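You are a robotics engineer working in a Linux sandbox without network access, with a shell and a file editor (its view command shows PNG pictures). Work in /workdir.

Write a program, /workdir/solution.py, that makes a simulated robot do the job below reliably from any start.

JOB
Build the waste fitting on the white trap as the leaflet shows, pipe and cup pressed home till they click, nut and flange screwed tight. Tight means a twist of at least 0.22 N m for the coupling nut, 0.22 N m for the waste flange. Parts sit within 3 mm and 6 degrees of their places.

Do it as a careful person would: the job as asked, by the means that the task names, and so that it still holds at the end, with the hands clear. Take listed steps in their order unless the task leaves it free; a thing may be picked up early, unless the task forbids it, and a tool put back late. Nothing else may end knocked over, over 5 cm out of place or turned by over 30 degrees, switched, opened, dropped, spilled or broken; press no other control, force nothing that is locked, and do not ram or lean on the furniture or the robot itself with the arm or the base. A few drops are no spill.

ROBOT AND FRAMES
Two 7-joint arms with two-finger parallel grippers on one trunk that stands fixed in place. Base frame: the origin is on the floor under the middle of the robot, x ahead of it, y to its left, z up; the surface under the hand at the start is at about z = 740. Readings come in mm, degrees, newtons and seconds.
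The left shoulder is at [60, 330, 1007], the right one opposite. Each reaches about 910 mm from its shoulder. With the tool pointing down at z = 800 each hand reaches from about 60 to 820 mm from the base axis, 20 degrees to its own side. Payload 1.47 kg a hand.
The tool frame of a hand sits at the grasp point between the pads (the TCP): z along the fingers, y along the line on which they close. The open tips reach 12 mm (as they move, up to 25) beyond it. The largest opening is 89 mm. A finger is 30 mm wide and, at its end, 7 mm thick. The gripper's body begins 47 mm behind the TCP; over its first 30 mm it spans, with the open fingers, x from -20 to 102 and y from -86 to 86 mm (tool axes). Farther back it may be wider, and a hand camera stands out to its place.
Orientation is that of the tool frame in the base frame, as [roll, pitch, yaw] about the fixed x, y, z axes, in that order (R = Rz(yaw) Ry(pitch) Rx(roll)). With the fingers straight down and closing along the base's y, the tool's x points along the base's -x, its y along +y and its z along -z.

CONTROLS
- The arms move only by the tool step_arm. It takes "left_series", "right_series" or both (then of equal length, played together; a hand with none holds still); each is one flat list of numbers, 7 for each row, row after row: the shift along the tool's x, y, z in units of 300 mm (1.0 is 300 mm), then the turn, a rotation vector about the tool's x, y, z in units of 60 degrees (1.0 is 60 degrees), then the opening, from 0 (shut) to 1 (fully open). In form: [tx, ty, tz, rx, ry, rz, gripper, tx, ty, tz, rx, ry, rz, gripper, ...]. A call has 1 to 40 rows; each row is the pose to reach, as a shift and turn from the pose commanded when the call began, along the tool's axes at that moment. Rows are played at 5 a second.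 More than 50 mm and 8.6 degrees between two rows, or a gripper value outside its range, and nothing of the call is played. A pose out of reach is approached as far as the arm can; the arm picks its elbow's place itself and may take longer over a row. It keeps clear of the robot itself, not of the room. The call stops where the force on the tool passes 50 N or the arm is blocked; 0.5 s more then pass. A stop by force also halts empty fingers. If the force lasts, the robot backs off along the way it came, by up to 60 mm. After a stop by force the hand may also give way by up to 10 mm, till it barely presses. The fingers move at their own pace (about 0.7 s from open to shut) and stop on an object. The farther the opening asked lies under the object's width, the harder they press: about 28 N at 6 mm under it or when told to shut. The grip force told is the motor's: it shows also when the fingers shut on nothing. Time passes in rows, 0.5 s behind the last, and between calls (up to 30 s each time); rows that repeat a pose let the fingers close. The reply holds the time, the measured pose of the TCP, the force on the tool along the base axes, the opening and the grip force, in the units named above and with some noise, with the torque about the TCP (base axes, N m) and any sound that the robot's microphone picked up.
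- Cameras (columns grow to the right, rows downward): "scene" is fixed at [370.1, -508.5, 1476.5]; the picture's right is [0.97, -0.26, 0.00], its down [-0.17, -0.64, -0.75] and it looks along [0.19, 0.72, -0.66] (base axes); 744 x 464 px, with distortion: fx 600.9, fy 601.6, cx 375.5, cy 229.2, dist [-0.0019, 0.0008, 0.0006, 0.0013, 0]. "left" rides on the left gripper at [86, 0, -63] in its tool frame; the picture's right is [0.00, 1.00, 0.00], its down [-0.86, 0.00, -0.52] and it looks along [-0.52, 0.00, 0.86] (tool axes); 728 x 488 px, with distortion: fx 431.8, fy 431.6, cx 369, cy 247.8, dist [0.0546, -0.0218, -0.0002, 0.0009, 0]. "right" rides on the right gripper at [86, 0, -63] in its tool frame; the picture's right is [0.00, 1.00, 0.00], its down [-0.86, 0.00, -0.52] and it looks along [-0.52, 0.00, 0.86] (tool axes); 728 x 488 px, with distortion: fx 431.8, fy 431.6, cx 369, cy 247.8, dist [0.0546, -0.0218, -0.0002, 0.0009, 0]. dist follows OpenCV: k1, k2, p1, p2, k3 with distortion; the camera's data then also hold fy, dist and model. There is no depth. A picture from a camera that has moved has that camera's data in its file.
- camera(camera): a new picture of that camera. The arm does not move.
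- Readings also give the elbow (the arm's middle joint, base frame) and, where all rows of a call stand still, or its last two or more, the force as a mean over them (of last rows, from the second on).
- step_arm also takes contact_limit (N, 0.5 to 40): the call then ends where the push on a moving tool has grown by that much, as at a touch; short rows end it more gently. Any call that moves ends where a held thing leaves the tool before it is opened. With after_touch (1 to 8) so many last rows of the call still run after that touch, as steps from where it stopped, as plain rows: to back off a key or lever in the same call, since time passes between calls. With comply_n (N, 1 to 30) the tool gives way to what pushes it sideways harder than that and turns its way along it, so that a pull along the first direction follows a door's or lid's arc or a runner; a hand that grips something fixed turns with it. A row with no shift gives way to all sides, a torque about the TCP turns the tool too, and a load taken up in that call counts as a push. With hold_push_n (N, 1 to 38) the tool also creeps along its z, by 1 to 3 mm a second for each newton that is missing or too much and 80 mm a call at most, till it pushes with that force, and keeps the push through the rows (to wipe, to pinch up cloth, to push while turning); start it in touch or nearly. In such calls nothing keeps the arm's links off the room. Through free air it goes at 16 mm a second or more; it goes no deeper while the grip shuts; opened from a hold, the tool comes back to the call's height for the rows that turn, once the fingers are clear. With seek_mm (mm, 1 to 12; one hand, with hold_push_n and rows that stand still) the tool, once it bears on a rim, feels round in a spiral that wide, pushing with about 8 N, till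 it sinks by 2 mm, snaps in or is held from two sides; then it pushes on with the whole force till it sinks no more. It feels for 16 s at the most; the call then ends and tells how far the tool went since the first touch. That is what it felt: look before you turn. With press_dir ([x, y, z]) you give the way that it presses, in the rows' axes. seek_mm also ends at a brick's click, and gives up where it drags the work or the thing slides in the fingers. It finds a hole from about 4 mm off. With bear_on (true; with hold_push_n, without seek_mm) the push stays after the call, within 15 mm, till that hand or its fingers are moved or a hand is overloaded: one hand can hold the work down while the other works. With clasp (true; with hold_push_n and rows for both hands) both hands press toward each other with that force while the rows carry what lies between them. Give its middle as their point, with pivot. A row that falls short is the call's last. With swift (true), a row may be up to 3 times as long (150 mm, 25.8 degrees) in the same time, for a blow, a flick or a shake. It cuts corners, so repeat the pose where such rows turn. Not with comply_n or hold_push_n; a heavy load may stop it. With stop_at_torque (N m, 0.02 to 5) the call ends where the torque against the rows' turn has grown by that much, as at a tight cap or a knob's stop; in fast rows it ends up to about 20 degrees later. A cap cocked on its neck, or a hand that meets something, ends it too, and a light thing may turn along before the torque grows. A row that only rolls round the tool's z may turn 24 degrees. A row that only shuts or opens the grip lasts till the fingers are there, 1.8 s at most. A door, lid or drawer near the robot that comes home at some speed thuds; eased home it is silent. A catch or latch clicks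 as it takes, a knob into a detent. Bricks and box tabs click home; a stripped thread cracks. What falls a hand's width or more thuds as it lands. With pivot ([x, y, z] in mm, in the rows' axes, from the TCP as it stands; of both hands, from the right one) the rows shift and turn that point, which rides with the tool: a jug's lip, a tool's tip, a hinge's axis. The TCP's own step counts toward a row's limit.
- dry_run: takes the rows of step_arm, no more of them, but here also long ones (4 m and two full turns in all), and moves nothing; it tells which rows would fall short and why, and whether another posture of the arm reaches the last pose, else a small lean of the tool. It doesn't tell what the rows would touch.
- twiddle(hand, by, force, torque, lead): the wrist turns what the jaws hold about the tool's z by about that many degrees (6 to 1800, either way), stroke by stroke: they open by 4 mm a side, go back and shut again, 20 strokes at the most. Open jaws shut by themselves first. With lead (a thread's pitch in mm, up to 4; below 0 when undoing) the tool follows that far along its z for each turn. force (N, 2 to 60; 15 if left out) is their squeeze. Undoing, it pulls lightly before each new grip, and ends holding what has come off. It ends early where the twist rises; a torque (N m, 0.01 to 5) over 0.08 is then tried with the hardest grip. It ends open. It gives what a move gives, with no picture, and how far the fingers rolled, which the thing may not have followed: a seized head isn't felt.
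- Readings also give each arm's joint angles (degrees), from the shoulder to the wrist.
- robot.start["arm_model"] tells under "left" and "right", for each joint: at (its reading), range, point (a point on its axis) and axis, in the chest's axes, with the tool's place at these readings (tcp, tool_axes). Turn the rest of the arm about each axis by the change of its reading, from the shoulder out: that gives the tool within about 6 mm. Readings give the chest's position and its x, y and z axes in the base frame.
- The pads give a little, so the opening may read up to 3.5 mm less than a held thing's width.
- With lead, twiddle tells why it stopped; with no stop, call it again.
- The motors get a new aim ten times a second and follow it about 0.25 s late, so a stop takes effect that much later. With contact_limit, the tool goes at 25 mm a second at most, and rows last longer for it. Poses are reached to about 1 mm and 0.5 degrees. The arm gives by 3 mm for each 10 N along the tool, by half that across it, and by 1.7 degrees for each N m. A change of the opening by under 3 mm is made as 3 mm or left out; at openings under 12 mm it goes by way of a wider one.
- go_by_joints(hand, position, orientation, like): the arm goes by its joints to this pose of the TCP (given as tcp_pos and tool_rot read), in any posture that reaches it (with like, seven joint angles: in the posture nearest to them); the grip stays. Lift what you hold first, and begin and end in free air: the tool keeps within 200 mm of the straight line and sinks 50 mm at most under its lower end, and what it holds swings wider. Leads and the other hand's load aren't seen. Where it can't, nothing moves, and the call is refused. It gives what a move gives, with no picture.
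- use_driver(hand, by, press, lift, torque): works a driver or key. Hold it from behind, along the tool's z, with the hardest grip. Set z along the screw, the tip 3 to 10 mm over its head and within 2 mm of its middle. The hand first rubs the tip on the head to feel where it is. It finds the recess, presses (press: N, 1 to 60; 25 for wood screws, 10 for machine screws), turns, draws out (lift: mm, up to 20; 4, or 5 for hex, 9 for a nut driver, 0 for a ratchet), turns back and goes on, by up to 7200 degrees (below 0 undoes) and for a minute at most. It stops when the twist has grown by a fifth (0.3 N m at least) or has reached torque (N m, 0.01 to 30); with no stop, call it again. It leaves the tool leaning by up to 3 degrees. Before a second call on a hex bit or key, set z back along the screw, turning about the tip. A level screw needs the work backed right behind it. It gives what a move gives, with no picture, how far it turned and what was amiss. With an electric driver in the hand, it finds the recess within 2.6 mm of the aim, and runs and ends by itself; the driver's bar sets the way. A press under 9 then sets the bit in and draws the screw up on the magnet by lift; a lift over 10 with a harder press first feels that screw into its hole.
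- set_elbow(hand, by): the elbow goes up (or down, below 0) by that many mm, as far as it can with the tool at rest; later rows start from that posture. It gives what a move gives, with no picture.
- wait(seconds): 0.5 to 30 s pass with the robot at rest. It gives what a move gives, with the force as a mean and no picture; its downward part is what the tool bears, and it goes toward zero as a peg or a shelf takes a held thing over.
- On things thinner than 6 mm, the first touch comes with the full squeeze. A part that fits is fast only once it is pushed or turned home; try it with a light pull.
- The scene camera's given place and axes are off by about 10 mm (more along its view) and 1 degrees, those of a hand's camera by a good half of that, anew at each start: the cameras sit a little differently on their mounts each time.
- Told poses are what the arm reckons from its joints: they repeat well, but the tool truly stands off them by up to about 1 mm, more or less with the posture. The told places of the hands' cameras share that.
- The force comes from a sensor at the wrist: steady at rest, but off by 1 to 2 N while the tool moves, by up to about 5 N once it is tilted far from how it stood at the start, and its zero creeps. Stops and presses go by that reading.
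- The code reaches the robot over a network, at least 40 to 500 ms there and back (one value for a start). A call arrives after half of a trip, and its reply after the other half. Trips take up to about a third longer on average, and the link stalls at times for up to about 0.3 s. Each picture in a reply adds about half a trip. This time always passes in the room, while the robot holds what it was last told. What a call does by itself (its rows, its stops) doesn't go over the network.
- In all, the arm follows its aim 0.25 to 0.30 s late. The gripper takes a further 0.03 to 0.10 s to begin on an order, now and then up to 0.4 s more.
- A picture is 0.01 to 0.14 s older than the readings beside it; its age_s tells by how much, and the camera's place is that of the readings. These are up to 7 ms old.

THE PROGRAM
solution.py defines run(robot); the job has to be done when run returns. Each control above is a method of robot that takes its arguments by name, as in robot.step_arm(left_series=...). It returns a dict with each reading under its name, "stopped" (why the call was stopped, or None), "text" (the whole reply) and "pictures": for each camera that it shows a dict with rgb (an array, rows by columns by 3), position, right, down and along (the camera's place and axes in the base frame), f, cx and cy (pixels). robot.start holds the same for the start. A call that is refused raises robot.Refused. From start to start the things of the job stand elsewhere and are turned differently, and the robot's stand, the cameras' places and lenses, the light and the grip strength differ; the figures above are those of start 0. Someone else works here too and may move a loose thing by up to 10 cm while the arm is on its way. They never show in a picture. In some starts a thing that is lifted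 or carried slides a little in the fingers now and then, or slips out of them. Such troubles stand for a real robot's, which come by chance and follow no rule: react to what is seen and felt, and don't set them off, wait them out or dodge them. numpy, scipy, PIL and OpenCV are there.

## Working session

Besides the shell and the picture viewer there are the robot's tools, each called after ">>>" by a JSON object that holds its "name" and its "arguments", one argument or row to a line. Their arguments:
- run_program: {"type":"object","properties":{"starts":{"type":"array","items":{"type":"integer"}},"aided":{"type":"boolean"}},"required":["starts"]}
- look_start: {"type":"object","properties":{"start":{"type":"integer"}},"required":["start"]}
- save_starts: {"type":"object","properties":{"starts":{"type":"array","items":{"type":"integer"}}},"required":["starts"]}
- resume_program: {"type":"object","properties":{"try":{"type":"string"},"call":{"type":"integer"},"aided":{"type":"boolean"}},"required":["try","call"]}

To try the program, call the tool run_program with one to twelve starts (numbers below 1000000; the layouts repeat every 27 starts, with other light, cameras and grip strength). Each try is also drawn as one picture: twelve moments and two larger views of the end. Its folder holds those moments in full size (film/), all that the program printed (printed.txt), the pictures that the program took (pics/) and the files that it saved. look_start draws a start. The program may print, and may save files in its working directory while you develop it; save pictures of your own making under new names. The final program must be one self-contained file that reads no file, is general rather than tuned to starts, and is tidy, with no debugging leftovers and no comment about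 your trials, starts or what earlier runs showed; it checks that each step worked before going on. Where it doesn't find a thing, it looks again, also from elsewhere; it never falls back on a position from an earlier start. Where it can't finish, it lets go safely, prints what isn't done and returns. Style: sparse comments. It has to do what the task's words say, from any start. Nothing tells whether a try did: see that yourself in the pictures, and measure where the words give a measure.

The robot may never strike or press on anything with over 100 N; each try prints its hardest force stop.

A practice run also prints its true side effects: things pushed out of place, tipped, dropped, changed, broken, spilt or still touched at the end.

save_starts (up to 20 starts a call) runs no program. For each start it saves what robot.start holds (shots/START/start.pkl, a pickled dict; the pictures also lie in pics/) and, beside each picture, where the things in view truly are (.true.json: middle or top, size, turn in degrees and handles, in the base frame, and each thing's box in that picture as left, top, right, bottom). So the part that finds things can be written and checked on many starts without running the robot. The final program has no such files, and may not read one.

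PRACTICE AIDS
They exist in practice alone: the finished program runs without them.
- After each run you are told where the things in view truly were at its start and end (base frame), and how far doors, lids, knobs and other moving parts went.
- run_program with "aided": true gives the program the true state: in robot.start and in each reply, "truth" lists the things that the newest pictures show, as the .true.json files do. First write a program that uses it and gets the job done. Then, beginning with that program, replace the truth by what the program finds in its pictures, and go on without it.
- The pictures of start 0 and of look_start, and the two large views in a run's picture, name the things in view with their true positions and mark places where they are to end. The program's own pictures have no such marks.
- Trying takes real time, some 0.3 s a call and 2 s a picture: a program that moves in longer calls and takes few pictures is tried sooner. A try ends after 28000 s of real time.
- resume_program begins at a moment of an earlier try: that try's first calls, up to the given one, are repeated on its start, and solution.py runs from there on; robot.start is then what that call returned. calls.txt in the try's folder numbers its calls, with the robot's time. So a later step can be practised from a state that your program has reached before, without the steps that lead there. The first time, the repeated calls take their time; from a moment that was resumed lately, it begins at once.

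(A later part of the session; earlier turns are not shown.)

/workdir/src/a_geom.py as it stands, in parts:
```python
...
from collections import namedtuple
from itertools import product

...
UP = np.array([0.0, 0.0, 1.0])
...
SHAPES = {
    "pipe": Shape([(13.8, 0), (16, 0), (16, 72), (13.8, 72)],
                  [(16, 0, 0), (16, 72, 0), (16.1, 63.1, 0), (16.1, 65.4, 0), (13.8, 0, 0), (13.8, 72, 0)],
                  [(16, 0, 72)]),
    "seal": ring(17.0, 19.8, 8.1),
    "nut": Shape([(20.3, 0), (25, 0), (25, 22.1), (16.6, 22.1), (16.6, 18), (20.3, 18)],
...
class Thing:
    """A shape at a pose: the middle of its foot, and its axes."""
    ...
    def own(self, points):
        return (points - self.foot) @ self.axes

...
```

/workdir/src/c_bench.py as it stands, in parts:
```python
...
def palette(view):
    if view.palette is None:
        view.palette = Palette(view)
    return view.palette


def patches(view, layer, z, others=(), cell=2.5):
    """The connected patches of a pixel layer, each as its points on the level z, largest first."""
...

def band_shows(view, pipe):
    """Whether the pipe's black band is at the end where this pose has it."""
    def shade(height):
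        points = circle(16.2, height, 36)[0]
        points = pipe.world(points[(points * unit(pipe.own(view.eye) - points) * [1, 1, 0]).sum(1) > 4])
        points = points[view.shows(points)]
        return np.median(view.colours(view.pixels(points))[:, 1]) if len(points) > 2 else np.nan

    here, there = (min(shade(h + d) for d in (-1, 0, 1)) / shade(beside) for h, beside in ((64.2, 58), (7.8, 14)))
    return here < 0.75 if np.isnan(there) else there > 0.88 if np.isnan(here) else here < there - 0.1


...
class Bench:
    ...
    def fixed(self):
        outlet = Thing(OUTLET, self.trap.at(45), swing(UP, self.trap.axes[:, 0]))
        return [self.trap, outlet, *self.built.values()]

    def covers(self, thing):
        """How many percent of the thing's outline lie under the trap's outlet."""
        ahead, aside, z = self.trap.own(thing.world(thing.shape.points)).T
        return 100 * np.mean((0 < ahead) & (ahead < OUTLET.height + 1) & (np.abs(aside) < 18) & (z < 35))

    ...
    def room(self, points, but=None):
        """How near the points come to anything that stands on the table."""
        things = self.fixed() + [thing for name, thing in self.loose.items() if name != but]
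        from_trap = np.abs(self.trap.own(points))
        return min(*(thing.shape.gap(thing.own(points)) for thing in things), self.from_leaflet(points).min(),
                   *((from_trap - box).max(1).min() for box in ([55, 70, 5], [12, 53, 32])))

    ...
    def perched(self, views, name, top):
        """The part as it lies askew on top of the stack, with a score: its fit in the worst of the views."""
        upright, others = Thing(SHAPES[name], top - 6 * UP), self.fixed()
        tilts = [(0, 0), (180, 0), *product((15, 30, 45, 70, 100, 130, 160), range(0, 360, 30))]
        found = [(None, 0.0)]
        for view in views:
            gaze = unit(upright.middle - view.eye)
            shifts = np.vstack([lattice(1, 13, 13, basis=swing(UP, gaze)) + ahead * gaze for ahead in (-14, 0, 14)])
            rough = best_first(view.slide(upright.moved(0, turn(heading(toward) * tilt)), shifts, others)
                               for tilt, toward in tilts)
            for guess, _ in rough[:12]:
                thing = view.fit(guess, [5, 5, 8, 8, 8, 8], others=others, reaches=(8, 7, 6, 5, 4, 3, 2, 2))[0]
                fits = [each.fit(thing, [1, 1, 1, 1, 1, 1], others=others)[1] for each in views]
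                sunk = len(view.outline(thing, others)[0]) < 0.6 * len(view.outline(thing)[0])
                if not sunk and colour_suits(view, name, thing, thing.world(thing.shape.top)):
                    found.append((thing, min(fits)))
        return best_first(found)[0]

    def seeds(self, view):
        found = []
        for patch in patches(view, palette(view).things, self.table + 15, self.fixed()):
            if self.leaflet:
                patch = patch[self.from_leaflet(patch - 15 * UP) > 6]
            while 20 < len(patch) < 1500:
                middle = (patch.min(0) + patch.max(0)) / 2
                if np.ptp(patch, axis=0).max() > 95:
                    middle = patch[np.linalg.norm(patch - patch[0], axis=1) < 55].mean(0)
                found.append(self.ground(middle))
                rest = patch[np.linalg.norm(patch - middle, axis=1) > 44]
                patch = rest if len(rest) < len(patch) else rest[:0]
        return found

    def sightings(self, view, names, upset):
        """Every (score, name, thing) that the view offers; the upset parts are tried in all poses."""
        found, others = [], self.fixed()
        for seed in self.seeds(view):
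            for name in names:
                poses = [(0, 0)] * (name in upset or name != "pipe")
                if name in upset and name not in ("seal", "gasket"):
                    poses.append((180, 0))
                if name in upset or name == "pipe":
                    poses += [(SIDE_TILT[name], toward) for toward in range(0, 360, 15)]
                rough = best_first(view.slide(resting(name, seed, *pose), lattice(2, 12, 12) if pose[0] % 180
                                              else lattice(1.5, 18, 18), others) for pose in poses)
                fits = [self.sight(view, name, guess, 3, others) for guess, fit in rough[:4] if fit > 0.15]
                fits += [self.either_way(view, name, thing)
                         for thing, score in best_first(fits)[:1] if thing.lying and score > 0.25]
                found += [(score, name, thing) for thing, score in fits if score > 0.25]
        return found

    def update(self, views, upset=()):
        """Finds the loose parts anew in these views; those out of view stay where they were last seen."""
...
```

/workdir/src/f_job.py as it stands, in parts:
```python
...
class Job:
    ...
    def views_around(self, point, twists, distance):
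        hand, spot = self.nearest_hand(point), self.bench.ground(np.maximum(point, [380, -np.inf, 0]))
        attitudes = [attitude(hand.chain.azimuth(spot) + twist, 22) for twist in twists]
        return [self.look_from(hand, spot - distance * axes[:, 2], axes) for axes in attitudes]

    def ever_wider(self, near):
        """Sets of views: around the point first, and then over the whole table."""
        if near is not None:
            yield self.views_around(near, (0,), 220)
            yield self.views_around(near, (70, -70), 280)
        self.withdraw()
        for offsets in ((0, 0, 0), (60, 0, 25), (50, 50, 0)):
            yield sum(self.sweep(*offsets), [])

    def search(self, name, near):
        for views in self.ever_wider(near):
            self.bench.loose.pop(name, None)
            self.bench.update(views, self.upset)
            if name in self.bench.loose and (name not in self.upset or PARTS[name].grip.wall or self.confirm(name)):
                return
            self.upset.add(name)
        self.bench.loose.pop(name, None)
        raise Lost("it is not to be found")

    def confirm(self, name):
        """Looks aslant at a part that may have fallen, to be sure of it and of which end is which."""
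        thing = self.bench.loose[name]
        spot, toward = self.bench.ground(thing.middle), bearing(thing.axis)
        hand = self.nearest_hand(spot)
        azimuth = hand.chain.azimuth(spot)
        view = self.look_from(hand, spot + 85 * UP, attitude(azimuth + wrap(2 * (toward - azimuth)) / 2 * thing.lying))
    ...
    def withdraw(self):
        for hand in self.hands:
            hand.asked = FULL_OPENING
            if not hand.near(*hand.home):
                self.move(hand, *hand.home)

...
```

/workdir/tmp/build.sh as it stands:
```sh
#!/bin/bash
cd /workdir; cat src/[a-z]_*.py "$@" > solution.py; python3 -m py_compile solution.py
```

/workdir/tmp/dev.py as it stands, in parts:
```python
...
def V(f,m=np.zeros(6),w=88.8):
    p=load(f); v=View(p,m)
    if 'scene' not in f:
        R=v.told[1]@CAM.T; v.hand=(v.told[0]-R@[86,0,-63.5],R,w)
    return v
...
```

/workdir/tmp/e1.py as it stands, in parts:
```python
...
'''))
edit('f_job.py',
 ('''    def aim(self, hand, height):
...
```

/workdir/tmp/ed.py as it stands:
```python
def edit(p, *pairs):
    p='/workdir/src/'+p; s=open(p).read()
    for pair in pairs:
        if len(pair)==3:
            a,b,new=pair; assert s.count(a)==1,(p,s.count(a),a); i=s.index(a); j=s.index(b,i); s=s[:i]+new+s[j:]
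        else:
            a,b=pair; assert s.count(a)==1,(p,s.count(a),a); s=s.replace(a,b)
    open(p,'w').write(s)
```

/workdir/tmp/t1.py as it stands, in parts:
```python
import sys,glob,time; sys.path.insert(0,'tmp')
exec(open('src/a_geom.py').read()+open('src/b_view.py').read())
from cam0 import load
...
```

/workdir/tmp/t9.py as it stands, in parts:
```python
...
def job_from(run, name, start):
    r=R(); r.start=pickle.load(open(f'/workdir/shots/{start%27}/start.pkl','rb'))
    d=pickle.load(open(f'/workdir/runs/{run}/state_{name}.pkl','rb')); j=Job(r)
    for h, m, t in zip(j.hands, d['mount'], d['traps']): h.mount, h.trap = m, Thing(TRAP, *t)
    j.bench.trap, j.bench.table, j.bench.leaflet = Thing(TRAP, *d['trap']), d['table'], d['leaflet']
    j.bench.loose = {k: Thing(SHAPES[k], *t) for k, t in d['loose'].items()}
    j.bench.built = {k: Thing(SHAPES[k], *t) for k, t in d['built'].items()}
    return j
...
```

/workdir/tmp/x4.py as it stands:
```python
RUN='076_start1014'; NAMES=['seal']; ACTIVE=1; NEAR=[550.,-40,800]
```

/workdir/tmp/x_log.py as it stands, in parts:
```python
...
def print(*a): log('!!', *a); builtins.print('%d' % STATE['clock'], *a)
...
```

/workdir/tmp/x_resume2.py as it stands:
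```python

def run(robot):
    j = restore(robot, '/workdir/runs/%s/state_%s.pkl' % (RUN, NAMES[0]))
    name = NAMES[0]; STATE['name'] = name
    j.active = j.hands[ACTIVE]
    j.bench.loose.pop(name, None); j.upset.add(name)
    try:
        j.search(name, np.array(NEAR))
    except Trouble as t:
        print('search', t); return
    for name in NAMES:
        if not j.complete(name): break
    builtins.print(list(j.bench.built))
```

View /workdir/tmp/m.png

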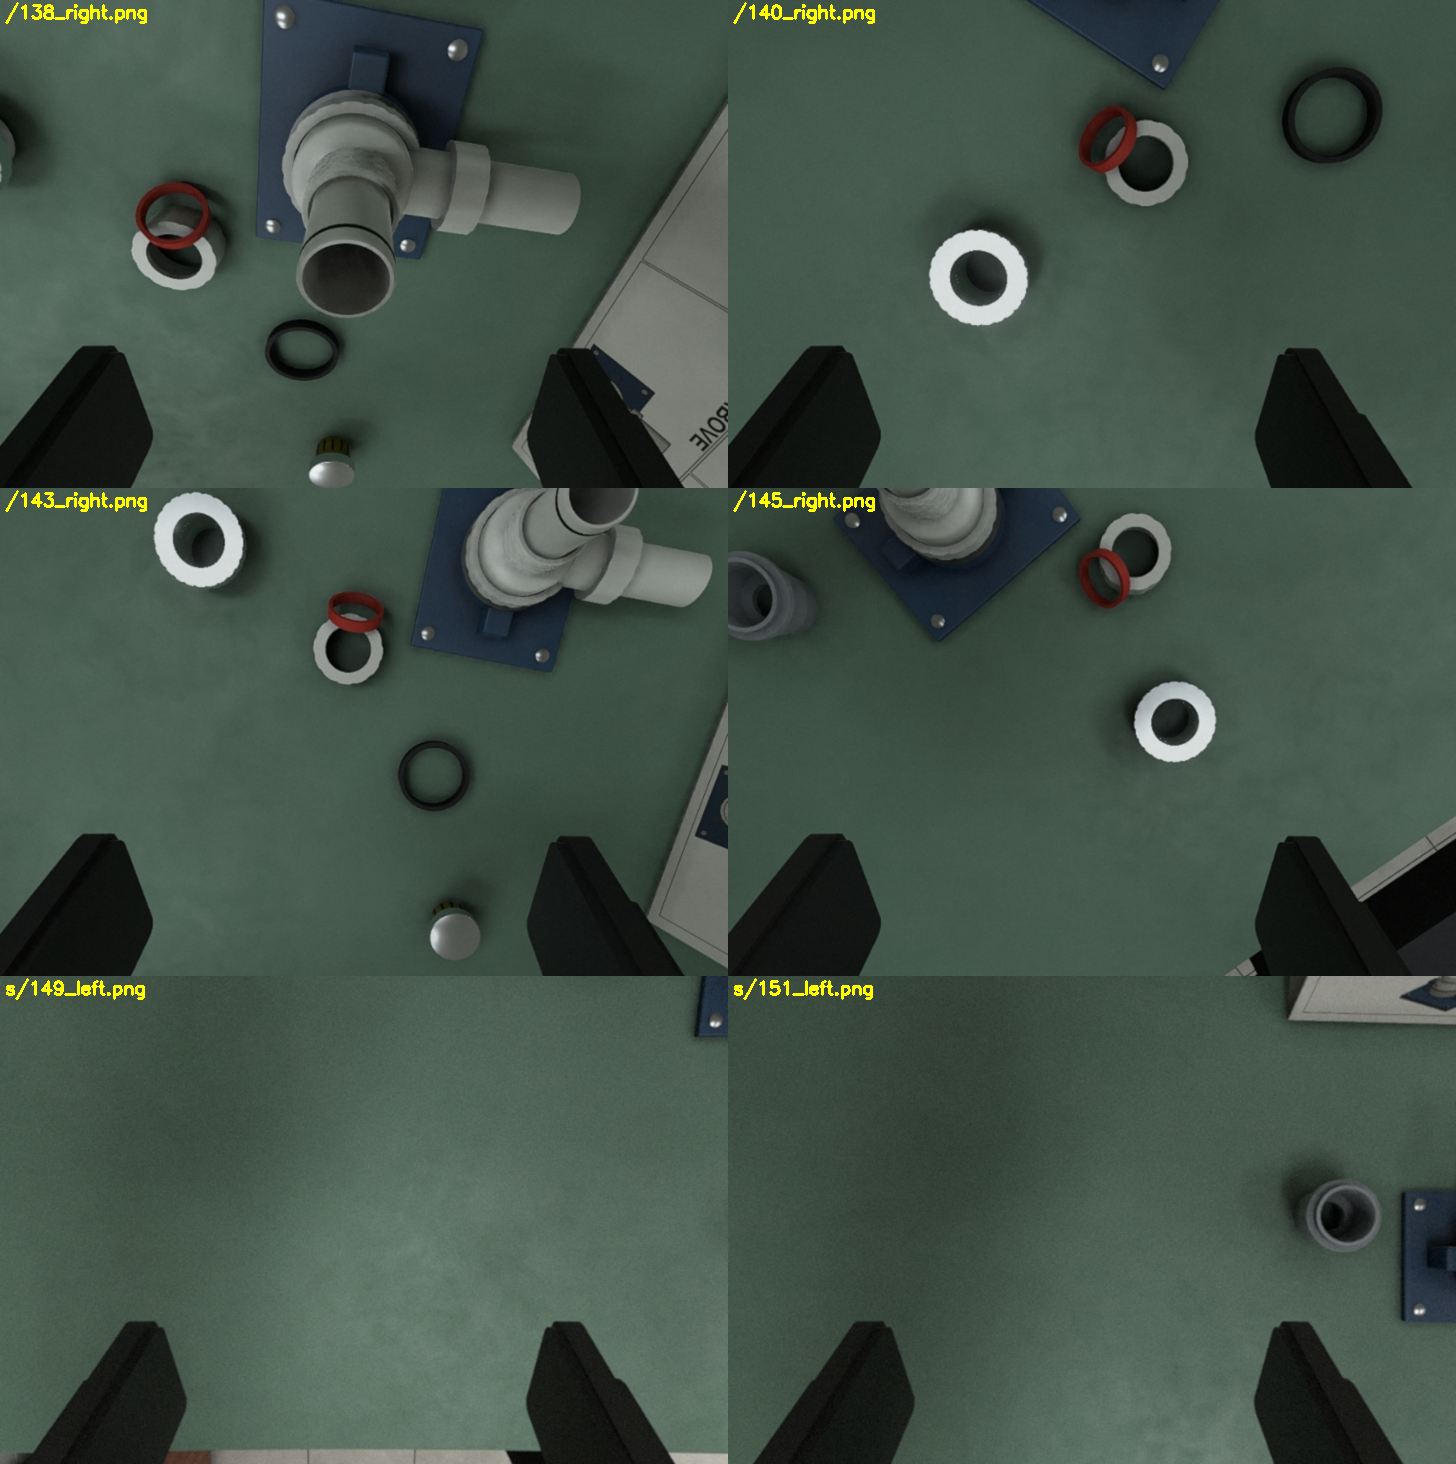

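```bash
cd /workdir/tmp && python3 - <<'EOF'
from ed import edit
edit('c_bench.py',
('''    def covers(self, thing):''', '''    def all_but(self, but):
        return self.fixed() + [thing for name, thing in self.loose.items() if name != but]

    def covers(self, thing):'''),
('''        things = self.fixed() + [thing for name, thing in self.loose.items() if name != but]
        from_trap = np.abs(self.trap.own(points))
''', '''        things, from_trap = self.all_but(but), np.abs(self.trap.own(points))
'''),
('''        """The part as it lies askew on top of the stack, with a score: its fit in the worst of the views."""
        upright, others = Thing(SHAPES[name], top - 6 * UP), self.fixed()
''', '''        """The part as it lies askew on that top, with a score: its fit in the worst of the views."""
        upright, others = Thing(SHAPES[name], top - 6 * UP), self.all_but(name)
'''),
('''    def seeds(self, view):
        found = []
        for patch in patches(view, palette(view).things, self.table + 15, self.fixed()):
''', '''    def seeds(self, view, known):
        """The spots where the view shows something other than the known things."""
        found = []
        for patch in patches(view, palette(view).things, self.table + 15, known):
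'''),
('''    def sightings(self, view, names, upset):''', '''    def strays(self, views):
        """The spots where something shows right beside a known thing, the most often seen first."""
        spots = [seed for view in views for seed in self.seeds(view, self.all_but(None))
                 if self.room(seed[None] + 15 * UP) < 30]
        found = []
        while spots:
            group = max(([other for other in spots if np.linalg.norm(other - spot) < 20] for spot in spots), key=len)
            found.append(np.mean(group, 0))
            spots = [spot for spot in spots if np.linalg.norm(spot - found[-1]) > 40]
        return found

    def sightings(self, view, names, upset):'''),
('''        for seed in self.seeds(view):''', '''        for seed in self.seeds(view, others):'''))
EOF
cat > t20.py <<'EOF'
from t9 import *
j=job_from('076_start1014','seal',1014); b=j.bench
b.loose.pop('seal')
def views(ks): 
    out=[]
    for k in ks:
        f=glob.glob('/workdir/runs/077_start1014/pics/%03d_*.png'%k)[0]
        out.append(V(f,j.hands['right' in f].mount))
    return out
allk=sorted(int(f.split('/')[-1][:3]) for f in glob.glob('/workdir/runs/077_start1014/pics/*.png'))
print(allk)
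sets=[[140],[143,145],allk[4:12],allk[12:20],allk[20:28]]
for ks in sets:
    vs=views(ks); b.update(vs,{'seal'})
    print(ks,list(b.loose),b.strays(vs))
    for v in vs: print('    ',[(s[:2].round(),round(b.room(s[None]+15*UP))) for s in b.seeds(v,b.all_but(None))])
vs=views([140,143])
for spot in b.strays(vs):
    t=time.time(); th,sc=b.perched(vs,'seal',spot+20*UP); print(spot,sc,th and (th.middle,th.axis),time.time()-t)
EOF
python3 t20.py
```

```text
[138, 140, 143, 145, 149, 151, 153, 155, 159, 161, 163, 165, 169, 171, 173, 175, 178, 181, 183, 185, 188, 191, 193, 195, 198, 200, 203, 205]
[140] ['gasket', 'flange', 'nut', 'cup', 'plug'] [array([ 630.  , -162.09,  740.37]), array([551.25, -48.34, 740.37])]
     [(array([ 630., -162.]), 19), (array([551., -48.]), 9)]
[143, 145] ['gasket', 'cup', 'flange', 'plug', 'nut'] [array([550.75, -47.39, 740.37]), array([ 828.  , -186.16,  740.37]), array([ 830.26, -108.62,  740.37]), array([ 632.76, -163.62,  740.37]), array([ 670.26, -268.62,  740.37]), array([432.5 , -32.41, 740.37])]
     [(array([ 828., -186.]), 16), (array([ 830., -109.]), 16), (array([ 633., -164.]), 22), (array([550., -49.]), 8), (array([ 670., -269.]), 1)]
     [(array([551., -46.]), 11), (array([432., -32.]), 10)]
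[149, 151, 153, 155, 159, 161, 163, 165] ['gasket', 'flange', 'nut', 'cup', 'plug'] [array([ 624.22, -163.25,  740.37]), array([549.96, -47.45, 740.37]), array([432.5 , -28.27, 740.37])]
     []
     []
     [(array([ 637., -160.]), 18), (array([549., -48.]), 8)]
     [(array([551., -46.]), 10), (array([ 618., -159.]), 8)]
     [(array([ 616., -173.]), 7)]
     [(array([ 637., -170.]), 20)]
     [(array([ 635., -162.]), 21), (array([549., -47.]), 10)]
     [(array([551., -48.]), 8), (array([ 615., -163.]), 7), (array([432., -28.]), 9)]
[169, 171, 173, 175, 178, 181, 183, 185] ['gasket', 'cup', 'flange', 'plug', 'nut'] [array([ 636.25, -163.75,  740.37]), array([543.75, -81.25, 740.37]), array([432.5 , -29.21, 740.37])]
     []
     []
     []
     []
     []
     []
     [(array([ 636., -164.]), 22), (array([544., -81.]), 11)]
     [(array([551., -49.]), 8), (array([ 616., -164.]), 8), (array([432., -29.]), 9)]
[188, 191, 193, 195, 198, 200, 203, 205] ['gasket', 'nut', 'cup', 'flange', 'plug'] [array([ 630.69, -165.17,  740.37]), array([550.77, -47.32, 740.37]), array([ 895.52, -269.28,  740.37]), array([887.31, 186.97, 740.37]), array([467.31, -24.28, 740.37])]
     [(array([315., 711.]), 70), (array([381., 707.]), 70), (array([449., 703.]), 70), (array([518., 699.]), 70), (array([602., 696.]), 70)]
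     []
     [(array([ 637., -158.]), 17)]
     [(array([ 628., -159.]), 15), (array([551., -46.]), 10)]
     [(array([ 308., -707.]), 70), (array([ 376., -703.]), 70), (array([ 445., -698.]), 70), (array([ 513., -693.]), 70), (array([ 579., -690.]), 70), (array([ 622., -172.]), 12)]
     [(array([ 636., -171.]), 20)]
     [(array([ 896., -269.]), 8), (array([887., 187.]), 13), (array([ 636., -166.]), 24), (array([550., -48.]), 8), (array([467., -24.]), 5), (array([545., -81.]), 12)]
     [(array([ 625., -165.]), 15), (array([551., -48.]), 9)]
[ 631.38 -162.86  740.37] 0.0 None 5.4168806076049805
[550.75 -47.86 740.37] 0.7856458138479405 (array([550.47, -54.62, 757.61]), array([-0.  , -0.78, -0.62])) 5.060033321380615
[ 828.   -186.16  740.37] 0.0 None 3.031147003173828
[ 830.26 -108.62  740.37] 0.0 None 2.480862855911255
[ 670.26 -268.62  740.37] 0.0 None 2.2553799152374268
```

```bash
cd /workdir/tmp && python3 - <<'EOF'
from ed import edit
edit('c_bench.py',
('''    def strays(self, views):''', '''    def sightings(self''', '''    def strays(self, views):
        """The spots where the views show something unknown right beside a known thing."""
        return [seed for view in views for seed in self.seeds(view, self.all_but(None))
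                if self.room(seed[None] + 15 * UP) < 30
                and all(np.hypot(*(seed - thing.middle)[:2]) > thing.shape.radius for thing in self.loose.values())]

'''),
('''def band_shows(view, pipe):''', '''def clusters(spots):
    """The middles of the groups that the spots form, the largest first."""
    while spots:
        group = max(([other for other in spots if np.linalg.norm(other - spot) < 20] for spot in spots), key=len)
        middle = np.mean(group, 0)
        spots = [spot for spot in spots if np.linalg.norm(spot - middle) > 30]
        yield middle


def band_shows(view, pipe):'''))
edit('a_geom.py',('from itertools import product','from itertools import islice, product'))
edit('f_job.py',
('''        self.withdraw()
        for offsets in ((0, 0, 0), (60, 0, 25), (50, 50, 0)):
''', '''        for offsets in ((0, 0, 0), (60, 0, 25), (50, 50, 0)):
            self.withdraw()
'''),
('''        for views in self.ever_wider(near):
''', '''        """Finds the part where it rests on the table, or else where it leans on something."""
        strays = []
        for views in self.ever_wider(near):
'''),
('''            self.upset.add(name)
        self.bench.loose.pop(name, None)
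        raise Lost''', '''            self.upset.add(name)
            self.bench.loose.pop(name, None)
            strays += self.bench.strays(views)
        for spot in islice(clusters(strays), 4):
            views = self.views_around(spot, (-35, 35), 180)
            thing, score = self.bench.perched(views, name, spot + (26 - SHAPES[name].height / 2) * UP)
            if score > 0.45:
                self.bench.loose[name] = thing
                return
        raise Lost'''))
EOF
cd /workdir; tmp/build.sh tmp/x_log.py tmp/x4.py tmp/x_resume2.py
```

```text
(no output)
```

>>> {"name": "resume_program", "arguments": {
  "try": "075_start1014",
  "call": 110,
  "aided": true
}}

```text
start 1014: the program ran to its end; ended at 507 s after 164 calls; force stops 0; side effects: none; picture: runs/078_start1014/film.png
truly, at the start (base frame, mm): pipe seal middle [552.0, -9.0, 744.0], turned -93.0 degrees; waste gasket middle [634.0, -167.0, 744.0], turned 172.0 degrees; basin plug middle [673.0, -285.0, 755.0], turned 38.0 degrees; tail pipe middle [747.0, 221.0, 756.0], turned -139.0 degrees; coupling nut middle [550.0, -82.0, 751.0], turned -116.0 degrees; waste cup middle [684.0, 138.0, 762.0], turned -172.0 degrees; waste flange middle [439.0, -32.0, 754.0], turned -65.0 degrees
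truly, at the end (base frame, mm): pipe seal middle [651.0, 0.0, 836.0], turned 118.0 degrees; waste gasket middle [634.0, -167.0, 744.0], turned 172.0 degrees; basin plug middle [673.0, -285.0, 755.0], turned 38.0 degrees; tail pipe middle [650.0, 0.0, 842.0], turned 73.0 degrees; coupling nut middle [550.0, -83.0, 751.0], turned -116.0 degrees; waste cup middle [684.0, 138.0, 762.0], turned -172.0 degrees; waste flange middle [439.0, -32.0, 754.0], turned -65.0 degrees; leaflet middle [937.0, -47.0, 873.0], turned -93.0 degrees
['pipe', 'seal']
```

```bash
cd /workdir && cat runs/078_start1014/log.txt | cut -c1-200 | head -60; echo "RUN='076_start1020'; NAMES=['plug']; ACTIVE=1; NEAR=[610.,-90,800]" > tmp/x4.py; tmp/build.sh tmp/x_log.py tmp/x4.py tmp/x_resume2.py; sed -n 425,700p runs/075_start1020/calls.txt | awk '{printf "%s:%s:%s ", $1,$2,substr($4,1,3)}'
```

```text
 210   >> ['taken']
 210   >> ['taken']
 213 loose gasket(633,-166) flange(438,-31) nut(549,-82) cup(684,139) plug(674,-284)
 223 loose cup(684,138) gasket(633,-166) flange(438,-31) plug(672,-284) nut(549,-81)
 258 loose gasket(634,-166) flange(438,-31) nut(550,-81) cup(684,139) plug(673,-283)
 293 loose cup(684,139) gasket(634,-165) flange(439,-31) plug(673,-284) nut(550,-82)
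 322 loose gasket(634,-166) nut(550,-81) cup(684,139) flange(438,-30) plug(674,-284)
 333   repose [ 65. -56. -54. 128. -42.  93.  26.]
 342   repose [ -6.  -3.  45. 125. -19.  42.  56.]
 347   perched 0.83 [-99.7 -55.1  17.5] err [ 0.3  0.2 -0.2] tilt 128/52
 347 state seal after call 69
 347 == seal
 347 nudge
 364   repose [ 38. -36. -42. 131. -23.  78.   7.]
 380   shut w 0.0 low corner 27.2 [-0.1 -0.4  0. ]
 392 loose gasket(634,-166) seal(545,-19) flange(438,-31) nut(549,-82) cup(684,139) plug(674,-284)
 392 take left [531.9 -23.1 769.3] [-75.  -0.   0.] effort 10
 412   touch True low corner -0.2 [-0.4  0.   0.2]
 419   shut w 12.0 low corner 3.8 [ 0.  -0.1  0. ]
 421   load [-0.6 -0.1 -0.1] turn 0.3 [0.7, 0.7] w 12.0 err [ 0.4  1.1 -0.4] tilt 0/180
 424   load [-0.3 -0.3  0.4] turn 0.3 [0.68, 0.71] w 11.2 err [-0.2  0.7  0.7] tilt 0/179
 430   load [ 0.2 -0.   0.4] turn 0.5 [0.72, 0.73] w 11.2 err [-0.   0.5 -0. ] tilt 1/179
 434   let go l [643.7 -12.2 906.2] [-32.   1.  -0.] w11.2 F[ 0.  -0.3  0.1] [  0.6  -0.4 135.9]
 437   push 9  tips [ -6.3 -12.9 140.4] w 11.2 [-0.7  0.   9.5]
 440   push 2.5  tips [ -6.8 -13.7 140.6] w 15.1 [-1.7  0.3  2.8]
 452   stack [  0.3   0.  134.3] 0.86 err [-0.4  0.5 -0.2] tilt 1/179
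 456   gauge 28 -> 27.6 asked 28.0
 462   push 13  tips [  0.4  -0.4 142.6] w 28.1 [-2.2  0.5 12. ]
 464   push 16  tips [  0.1  -0.9 142.3] w 28.1 [-0.7  0.2 15.4]
 465   push 19  tips [  0.1  -1.1 142. ] w 28.3 [-1.5  0.8 19. ]
 467   push 22  tips [ -0.5  -0.3 137.3] w 28.3 [-1.8  1.2 19.2]
 474   gauge 33.8 -> 33.5 asked 33.8
 481   push 22  tips [  0.4  -1.1 136.1] w 34.8 [-3.5  1.6 17.4]
 483   push 22  tips [  0.   -0.6 129.1] w 34.3 [-0.9  0.2 15.8]
 491   gauge 32.7 -> 32.8 asked 32.7
 493   push 22  tips [ -0.4   0.1 123.6] w 33.5 [ 0.  -0.5 15.5]
 496   push 22  tips [ -0.1  -0.1 112.1] w 33.5 [-0.6 -0.5 17.2]
 497   push 22  tips [ -0.7   0.1 105.6] w 33.5 [ 1.2 -1.  15.4]
 499   push 22  tips [-0.6 -0.4 99.4] w 33.5 [ 0.8 -0.4 17.4]
 500   push 22  tips [-0.5 -0.4 99.3] w 34.1 [-1.7  0.3 22.2]
 502   >> ['stopped in row 4 (left hand): the held thing left the tool']
 506   stack [ 0.2  0.4 90.5] 0.72 err [-0.6  0.8 -1. ] tilt 1/180
425:787.9:ste 426:788.7:ste 427:790.4:ste 428:792.0:ste 429:793.5:ste 430:793.6:cam 431:796.7:ste 432:798.4:ste 433:799.8:ste 434:802.0:ste 435:802.2:cam 436:805.1:ste 437:805.3:cam 438:812.7:ste 439:812.8:cam 440:815.4:ste 441:815.5:cam 442:818.0:ste 443:818.1:cam 444:820.5:ste 445:820.7:cam 446:821.9:ste 447:822.7:ste 448:824.4:ste 449:826.2:ste 450:827.7:ste 451:827.8:cam 452:831.2:ste 453:833.7:ste 454:836.5:ste 455:838.1:ste 456:839.8:ste 457:842.9:ste 458:843.0:cam 459:846.6:ste 460:846.7:cam 461:851.7:ste 462:856.6:ste 463:856.7:cam 464:859.3:ste 465:859.4:cam 466:865.0:ste 467:871.5:ste 468:873.2:ste 469:873.3:cam 470:875.7:ste 471:875.9:cam 472:877.5:ste 473:882.9:ste 474:883.8:ste 475:887.0:ste 476:887.1:cam 477:890.7:ste 478:890.8:cam 479:896.0:ste 480:902.8:ste 481:903.0:cam 482:905.7:ste 483:905.8:cam 484:906.9:ste 485:907.8:ste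 486:909.4:ste 487:910.3:ste 488:911.1:ste 489:912.0:ste 490:913.3:ste 491:914.8:ste 492:917.6:ste 493:924.2:ste 494:927.4:ste 495:927.5:cam 496:928.9:ste 497:930.3:go_ 498:933.0:ste 499:933.1:cam 500:964.8:ste 501:965.7:ste 502:966.6:ste 503:968.6:ste 504:969.9:ste 505:973.1:ste 506:974.4:ste 507:975.2:ste 508:976.9:ste 509:979.8:ste 510:979.9:cam 511:982.7:ste 512:982.8:cam 513:985.7:ste 514:985.9:cam 515:988.3:ste 516:988.4:cam 517:989.5:ste 518:990.4:ste 519:992.0:ste 520:992.9:ste 521:994.5:ste 522:996.0:ste 523:997.5:ste 524:999.9:ste 525:1000.0:cam 526:1002.6:ste 527:1002.7:cam 528:1005.7:ste 529:1005.8:cam 530:1008.5:ste 531:1008.6:cam 532:1009.6:ste 533:1010.5:ste 534:1012.2:ste 535:1013.6:ste 536:1015.1:ste 537:1016.5:ste 538:1019.0:ste 539:1019.1:cam 540:1021.9:ste 541:1022.0:cam 542:1023.8:ste 543:1023.9:cam 544:1026.5:ste 545:1026.6:cam 546:1027.6:ste 547:1028.4:ste 548:1030.1:ste 549:1032.1:ste 550:1033.5:ste 551:1033.7:cam 552:1036.8:ste 553:1039.3:ste 554:1042.1:ste 555:1043.8:ste 556:1045.4:ste 557:1048.9:ste 558:1049.0:cam 559:1052.8:ste 560:1052.9:cam 561:1058.1:ste 562:1060.5:ste 563:1060.6:cam 564:1063.2:ste 565:1063.3:cam 566:1064.3:ste 567:1065.2:ste 568:1066.8:ste 569:1068.3:ste 570:1069.7:ste 571:1069.8:cam 572:1072.2:ste 573:1073.7:go_ 574:1078.6:ste 575:1078.7:cam 576:1079.7:ste 577:1080.6:ste 578:1081.5:ste 579:1082.3:ste 580:1083.2:ste 581:1084.0:ste 582:1084.1:cam 583:1085.1:ste 584:1086.0:ste 585:1088.6:ste 586:1090.1:ste 587:1091.7:ste 588:1097.1:ste 589:1097.2:cam 590:1101.4:ste 
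```

>>> {"name": "resume_program", "arguments": {
  "try": "075_start1020",
  "call": 437,
  "aided": true
}}

```text
start 1020: the program ran to its end; ended at 1033 s after 128 calls; force stops 0; side effects: none; picture: runs/079_start1020/film.png
truly, at the start (base frame, mm): pipe seal middle [697.0, 284.0, 744.0], turned 131.0 degrees; waste gasket middle [384.0, -55.0, 744.0], turned -158.0 degrees; basin plug middle [622.0, -216.0, 755.0], turned -82.0 degrees; tail pipe middle [478.0, 4.0, 756.0], turned 144.0 degrees; coupling nut middle [655.0, 182.0, 751.0], turned -22.0 degrees; waste cup middle [620.0, -345.0, 762.0], turned 100.0 degrees; waste flange middle [683.0, -92.0, 754.0], turned 33.0 degrees
truly, at the end (base frame, mm): waste gasket middle [601.0, 50.0, 908.0], turned -174.0 degrees; basin plug middle [600.0, 50.0, 916.0], turned 118.0 degrees; tail pipe middle [600.0, 50.0, 842.0], turned -58.0 degrees; coupling nut middle [600.0, 50.0, 833.0], turned -51.0 degrees; waste cup middle [600.0, 50.0, 886.0], turned 142.0 degrees; waste flange middle [600.0, 50.0, 906.0], turned 60.0 degrees; leaflet middle [897.0, 46.0, 873.0], turned -84.0 degrees
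848 plug: there is no free way for the hand
879 plug: it slipped out of the fingers
923 plug: it slipped out of the fingers
['pipe', 'seal', 'nut', 'cup', 'gasket', 'flange', 'plug']
```

```bash
cd /workdir && cp tmp/solution_final1.py solution.py; cat runs/079_start1020/log.txt | cut -c1-200 | head -70
```

```text
 805   >> ['taken']
 805   >> ['taken']
 809 loose plug(569,-58,t76 b9)
 811   confirm True turned 0 [0.68, 0.33] err [-0.2 -0.3 -0.7] tilt 76/75
 811 state plug after call 4
 811 == plug
 811 take right [576.9 -57.9 774.3] [ 9. -0.  0.] effort 28
 823   shut w 39.6 low corner 10.2 [-0.2  0.3  0.5]
 824   load [-0.4  0.1 -0.1] turn 0.1 [0.72, 0.57] w 39.6 err [-0.8 -0.4 -0.8] tilt 76/75
 824 lay down
 833   let go r [ 586.1 -113.3  773.6] [50. -0. -0.] w39.6 F[0.1 0.4 0.8] [ -29.2 -180.7   14.4]
 839 loose plug(583,-121,t76 b56)
 843   confirm True turned 4 [0.64, 0.32] err [-0.4 -0.9 -0.6] tilt 76/75
 843 take left [ 590.2 -103.1  770. ] [-128.   45.    0.] effort 213
 848 !! plug: there is no free way for the hand
 854 loose plug(583,-121,t76 b57)
 857   confirm True turned 4 [0.62, 0.3] err [-0.2 -1.  -0.7] tilt 76/75
 857 == plug
 857 take left [ 588.6 -105.2  772. ] [-127.   32.    0.] effort 218
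 877   shut w 39.2 low corner 4.8 [ 0.1 -0.1  0.1]
 879   >> ['stopped in row 4 (left hand): the held thing left the tool']
 879 !! plug: it slipped out of the fingers
 890   stack None 0.39 
 896   repose [ 48.  31. -30.  72.  15.  81.  62.]
 905 loose plug(607,-120,t76 b11)
 906   repose [-10. -16.  31. 132.  13.  41. -10.]
 911   confirm True turned 0 [0.7, 0.31] err [-0.6 -0.4 -0.7] tilt 76/75
 911 == plug
 911 take right [ 615.5 -118.8  774.3] [11. -0.  0.] effort 0
 921   shut w 39.6 low corner 11.6 [-0.1  0.4  0.6]
 922   load [ -2.7  -0.4 -11.8] turn 23.8 [0.1, 0.35] w 39.6 err [-7.3 -1.2 64. ] tilt 52/50
 923   >> ['stopped in row 1 (right hand): the held thing left the tool']
 923 !! plug: it slipped out of the fingers
 932   stack None 0.39 
 941 loose plug(619,-120,t76 b19)
 944   confirm True turned 0 [0.71, 0.32] err [-0.9 -0.3 -0.7] tilt 76/75
 944 == plug
 944 take right [ 626.9 -118.6  774.2] [19. -0.  0.] effort 0
 954   shut w 39.6 low corner 10.8 [0.4 0.5 0.6]
 955   load [ 0.1 -0.2  0.2] turn 0.6 [0.73, 0.55] w 39.6 err [-0.6 -0.4 -1.1] tilt 75/75
 955 lay down
 964   let go r [ 624.6 -112.8  773.9] [59. -0. -0.] w39.6 F[0.2 0.4 0.7] [  12.4 -182.2   13.9]
 971 loose plug(619,-118,t76 b61)
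 975   confirm True turned 0 [0.66, 0.33] err [-0.1 -1.2 -0.6] tilt 76/75
 975 take left [ 626.8 -105.1  772.1] [-120.   32.    0.] effort 183
 998   shut w 39.6 low corner 5.1 [ 0.3  0.1 -0.2]
 999   load [-0.4 -0.3  0.6] turn 1.3 [0.7, 0.51] w 39.6 err [ 1.7  0.9 -1.7] tilt 74/76
1009   load [ 1.8  0.  -2.1] turn 6.4 [0.25, 0.48] w 39.6 err [2.4 3.4 0.6] tilt 6/2
1014   load [-0.1  0.2 -0.2] turn 0.1 [0.47, 0.47] w 39.6 err [2.3 2.7 0.5] tilt 0/7
1022   let go l [604.1  55.7 947.1] [ 60. -36.  -0.] w39.6 F[1.  0.5 0.2] [  0.5   0.9 173.1]
1026   repose [ 30.  36. -27.  67.  48.  96.  64.]
1032   stack [ -0.   -0.1 159.2] 0.89 err [ 0.9 -0.1 -2.5] tilt 0/0
```

```bash
cd /workdir && cat > solution.py <<'EOF'
def run(robot):
    print(robot.start["text"])
    for c in ("left", "scene"):
        r = robot.camera(camera=c)
        print([t for t in r.get("truth") or [] if "plug" in t["name"]])
EOF
```

```text
(no output)
```

>>> {"name": "resume_program", "arguments": {
  "try": "075_start1020",
  "call": 491,
  "aided": true
}}

```text
start 1020: the program ran to its end; ended at 915 s after 2 calls; force stops 0; side effects: none; picture: runs/080_start1020/film.png
truly, at the start (base frame, mm): pipe seal middle [697.0, 284.0, 744.0], turned 131.0 degrees; waste gasket middle [384.0, -55.0, 744.0], turned -158.0 degrees; basin plug middle [622.0, -216.0, 755.0], turned -82.0 degrees; tail pipe middle [478.0, 4.0, 756.0], turned 144.0 degrees; coupling nut middle [655.0, 182.0, 751.0], turned -22.0 degrees; waste cup middle [620.0, -345.0, 762.0], turned 100.0 degrees; waste flange middle [683.0, -92.0, 754.0], turned 33.0 degrees
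truly, at the end (base frame, mm): waste gasket middle [600.0, 51.0, 908.0], turned -174.0 degrees; basin plug middle [579.0, -117.0, 758.0], turned -162.0 degrees; tail pipe middle [600.0, 50.0, 842.0], turned -58.0 degrees; coupling nut middle [600.0, 50.0, 833.0], turned -51.0 degrees; waste cup middle [600.0, 50.0, 886.0], turned 142.0 degrees; waste flange middle [600.0, 50.0, 906.0], turned 63.0 degrees; leaflet middle [897.0, 46.0, 873.0], turned -84.0 degrees
clock: 914.8
left_tcp_pos: [595.7, -100.2, 803.3]
left_tool_rot: [-179.3, -44.6, -127.3]
left_contact_force: [0.4, -0.2, -0.6]
left_moment: [-0.03, 0.06, -0.05]
left_grip_width: 54.7
left_grip_force: 0.1
left_joint angles: [24.5, 65.1, 1.9, 50.9, 42.9, 78.5, -116.2]
left_elbow: [321.0, 209.1, 1083.1]
right_tcp_pos: [398.6, -420.3, 1018.5]
right_tool_rot: [-179.8, -0.3, -0.1]
right_contact_force: [-0.6, 0.1, 0.3]
right_moment: [-0.01, -0.09, 0.01]
right_grip_width: 88.7
right_grip_force: 0.1
right_joint angles: [-25.0, -25.4, 8.3, 132.7, 4.1, 72.2, -18.7]
right_elbow: [-7.9, -290.0, 1294.0]
left joints allow a turn about the tool's z of: [60.0, -290.0]
chest position: [0.1, 0.0, 1007.1]
chest axes: [[1.0, 0.0, 0.0], [0.0, 1.0, 0.0], [0.0, 0.0, 1.0]]
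hardest press of base, trunk or arm so far: 42 N
stops so far: 1
[{'name': 'basin plug', 'centre': [579.0, -117.0, 758.0], 'size': [40.0, 40.0, 31.0], 'yaw': -162.0, 'tilt': 75, 'foot_top_z': [732.0, 784.0]}]
[{'name': 'basin plug', 'centre': [579.0, -117.0, 758.0], 'size': [40.0, 40.0, 31.0], 'yaw': -162.0, 'tilt': 75, 'foot_top_z': [732.0, 784.0]}]
```

>>> {"name": "resume_program", "arguments": {
  "try": "075_start1020",
  "call": 465,
  "aided": true
}}

```text
start 1020: the program ran to its end; ended at 860 s after 2 calls; force stops 0; side effects: none; picture: runs/081_start1020/film.png
truly, at the start (base frame, mm): pipe seal middle [697.0, 284.0, 744.0], turned 131.0 degrees; waste gasket middle [384.0, -55.0, 744.0], turned -158.0 degrees; basin plug middle [622.0, -216.0, 755.0], turned -82.0 degrees; tail pipe middle [478.0, 4.0, 756.0], turned 144.0 degrees; coupling nut middle [655.0, 182.0, 751.0], turned -22.0 degrees; waste cup middle [620.0, -345.0, 762.0], turned 100.0 degrees; waste flange middle [683.0, -92.0, 754.0], turned 33.0 degrees
truly, at the end (base frame, mm): basin plug middle [579.0, -117.0, 758.0], turned -162.0 degrees; leaflet middle [897.0, 46.0, 873.0], turned -84.0 degrees
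taken
[{'name': 'basin plug', 'centre': [579.0, -117.0, 758.0], 'size': [40.0, 40.0, 31.0], 'yaw': -162.0, 'tilt': 75, 'foot_top_z': [732.0, 784.0]}]
[{'name': 'basin plug', 'centre': [579.0, -117.0, 758.0], 'size': [40.0, 40.0, 31.0], 'yaw': -162.0, 'tilt': 75, 'foot_top_z': [732.0, 784.0]}]
```

```bash
cd /workdir && cp tmp/solution_final1.py solution.py; ls runs/080*/pics runs/081*/pics
```

```text
runs/080_start1020/pics:
544_left.json
544_left.png
545_scene.json
545_scene.png

runs/081_start1020/pics:
516_right.json
516_right.png
517_left.json
517_left.png
518_scene.json
518_scene.png
```

```bash
cd /workdir && python3 -c "
import cv2
im=cv2.imread('runs/080_start1020/pics/545_scene.png'); cv2.imwrite('tmp/m.png',cv2.resize(im,None,fx=2,fy=2,interpolation=cv2.INTER_CUBIC))"; grep -l "hardest press" runs/*/log.txt | head -40; grep -h "hardest press" runs/*/log.txt | sed 's/.*hardest press/hp/' | cut -c1-60 | sort | uniq -c
```

```text
(no output)
```

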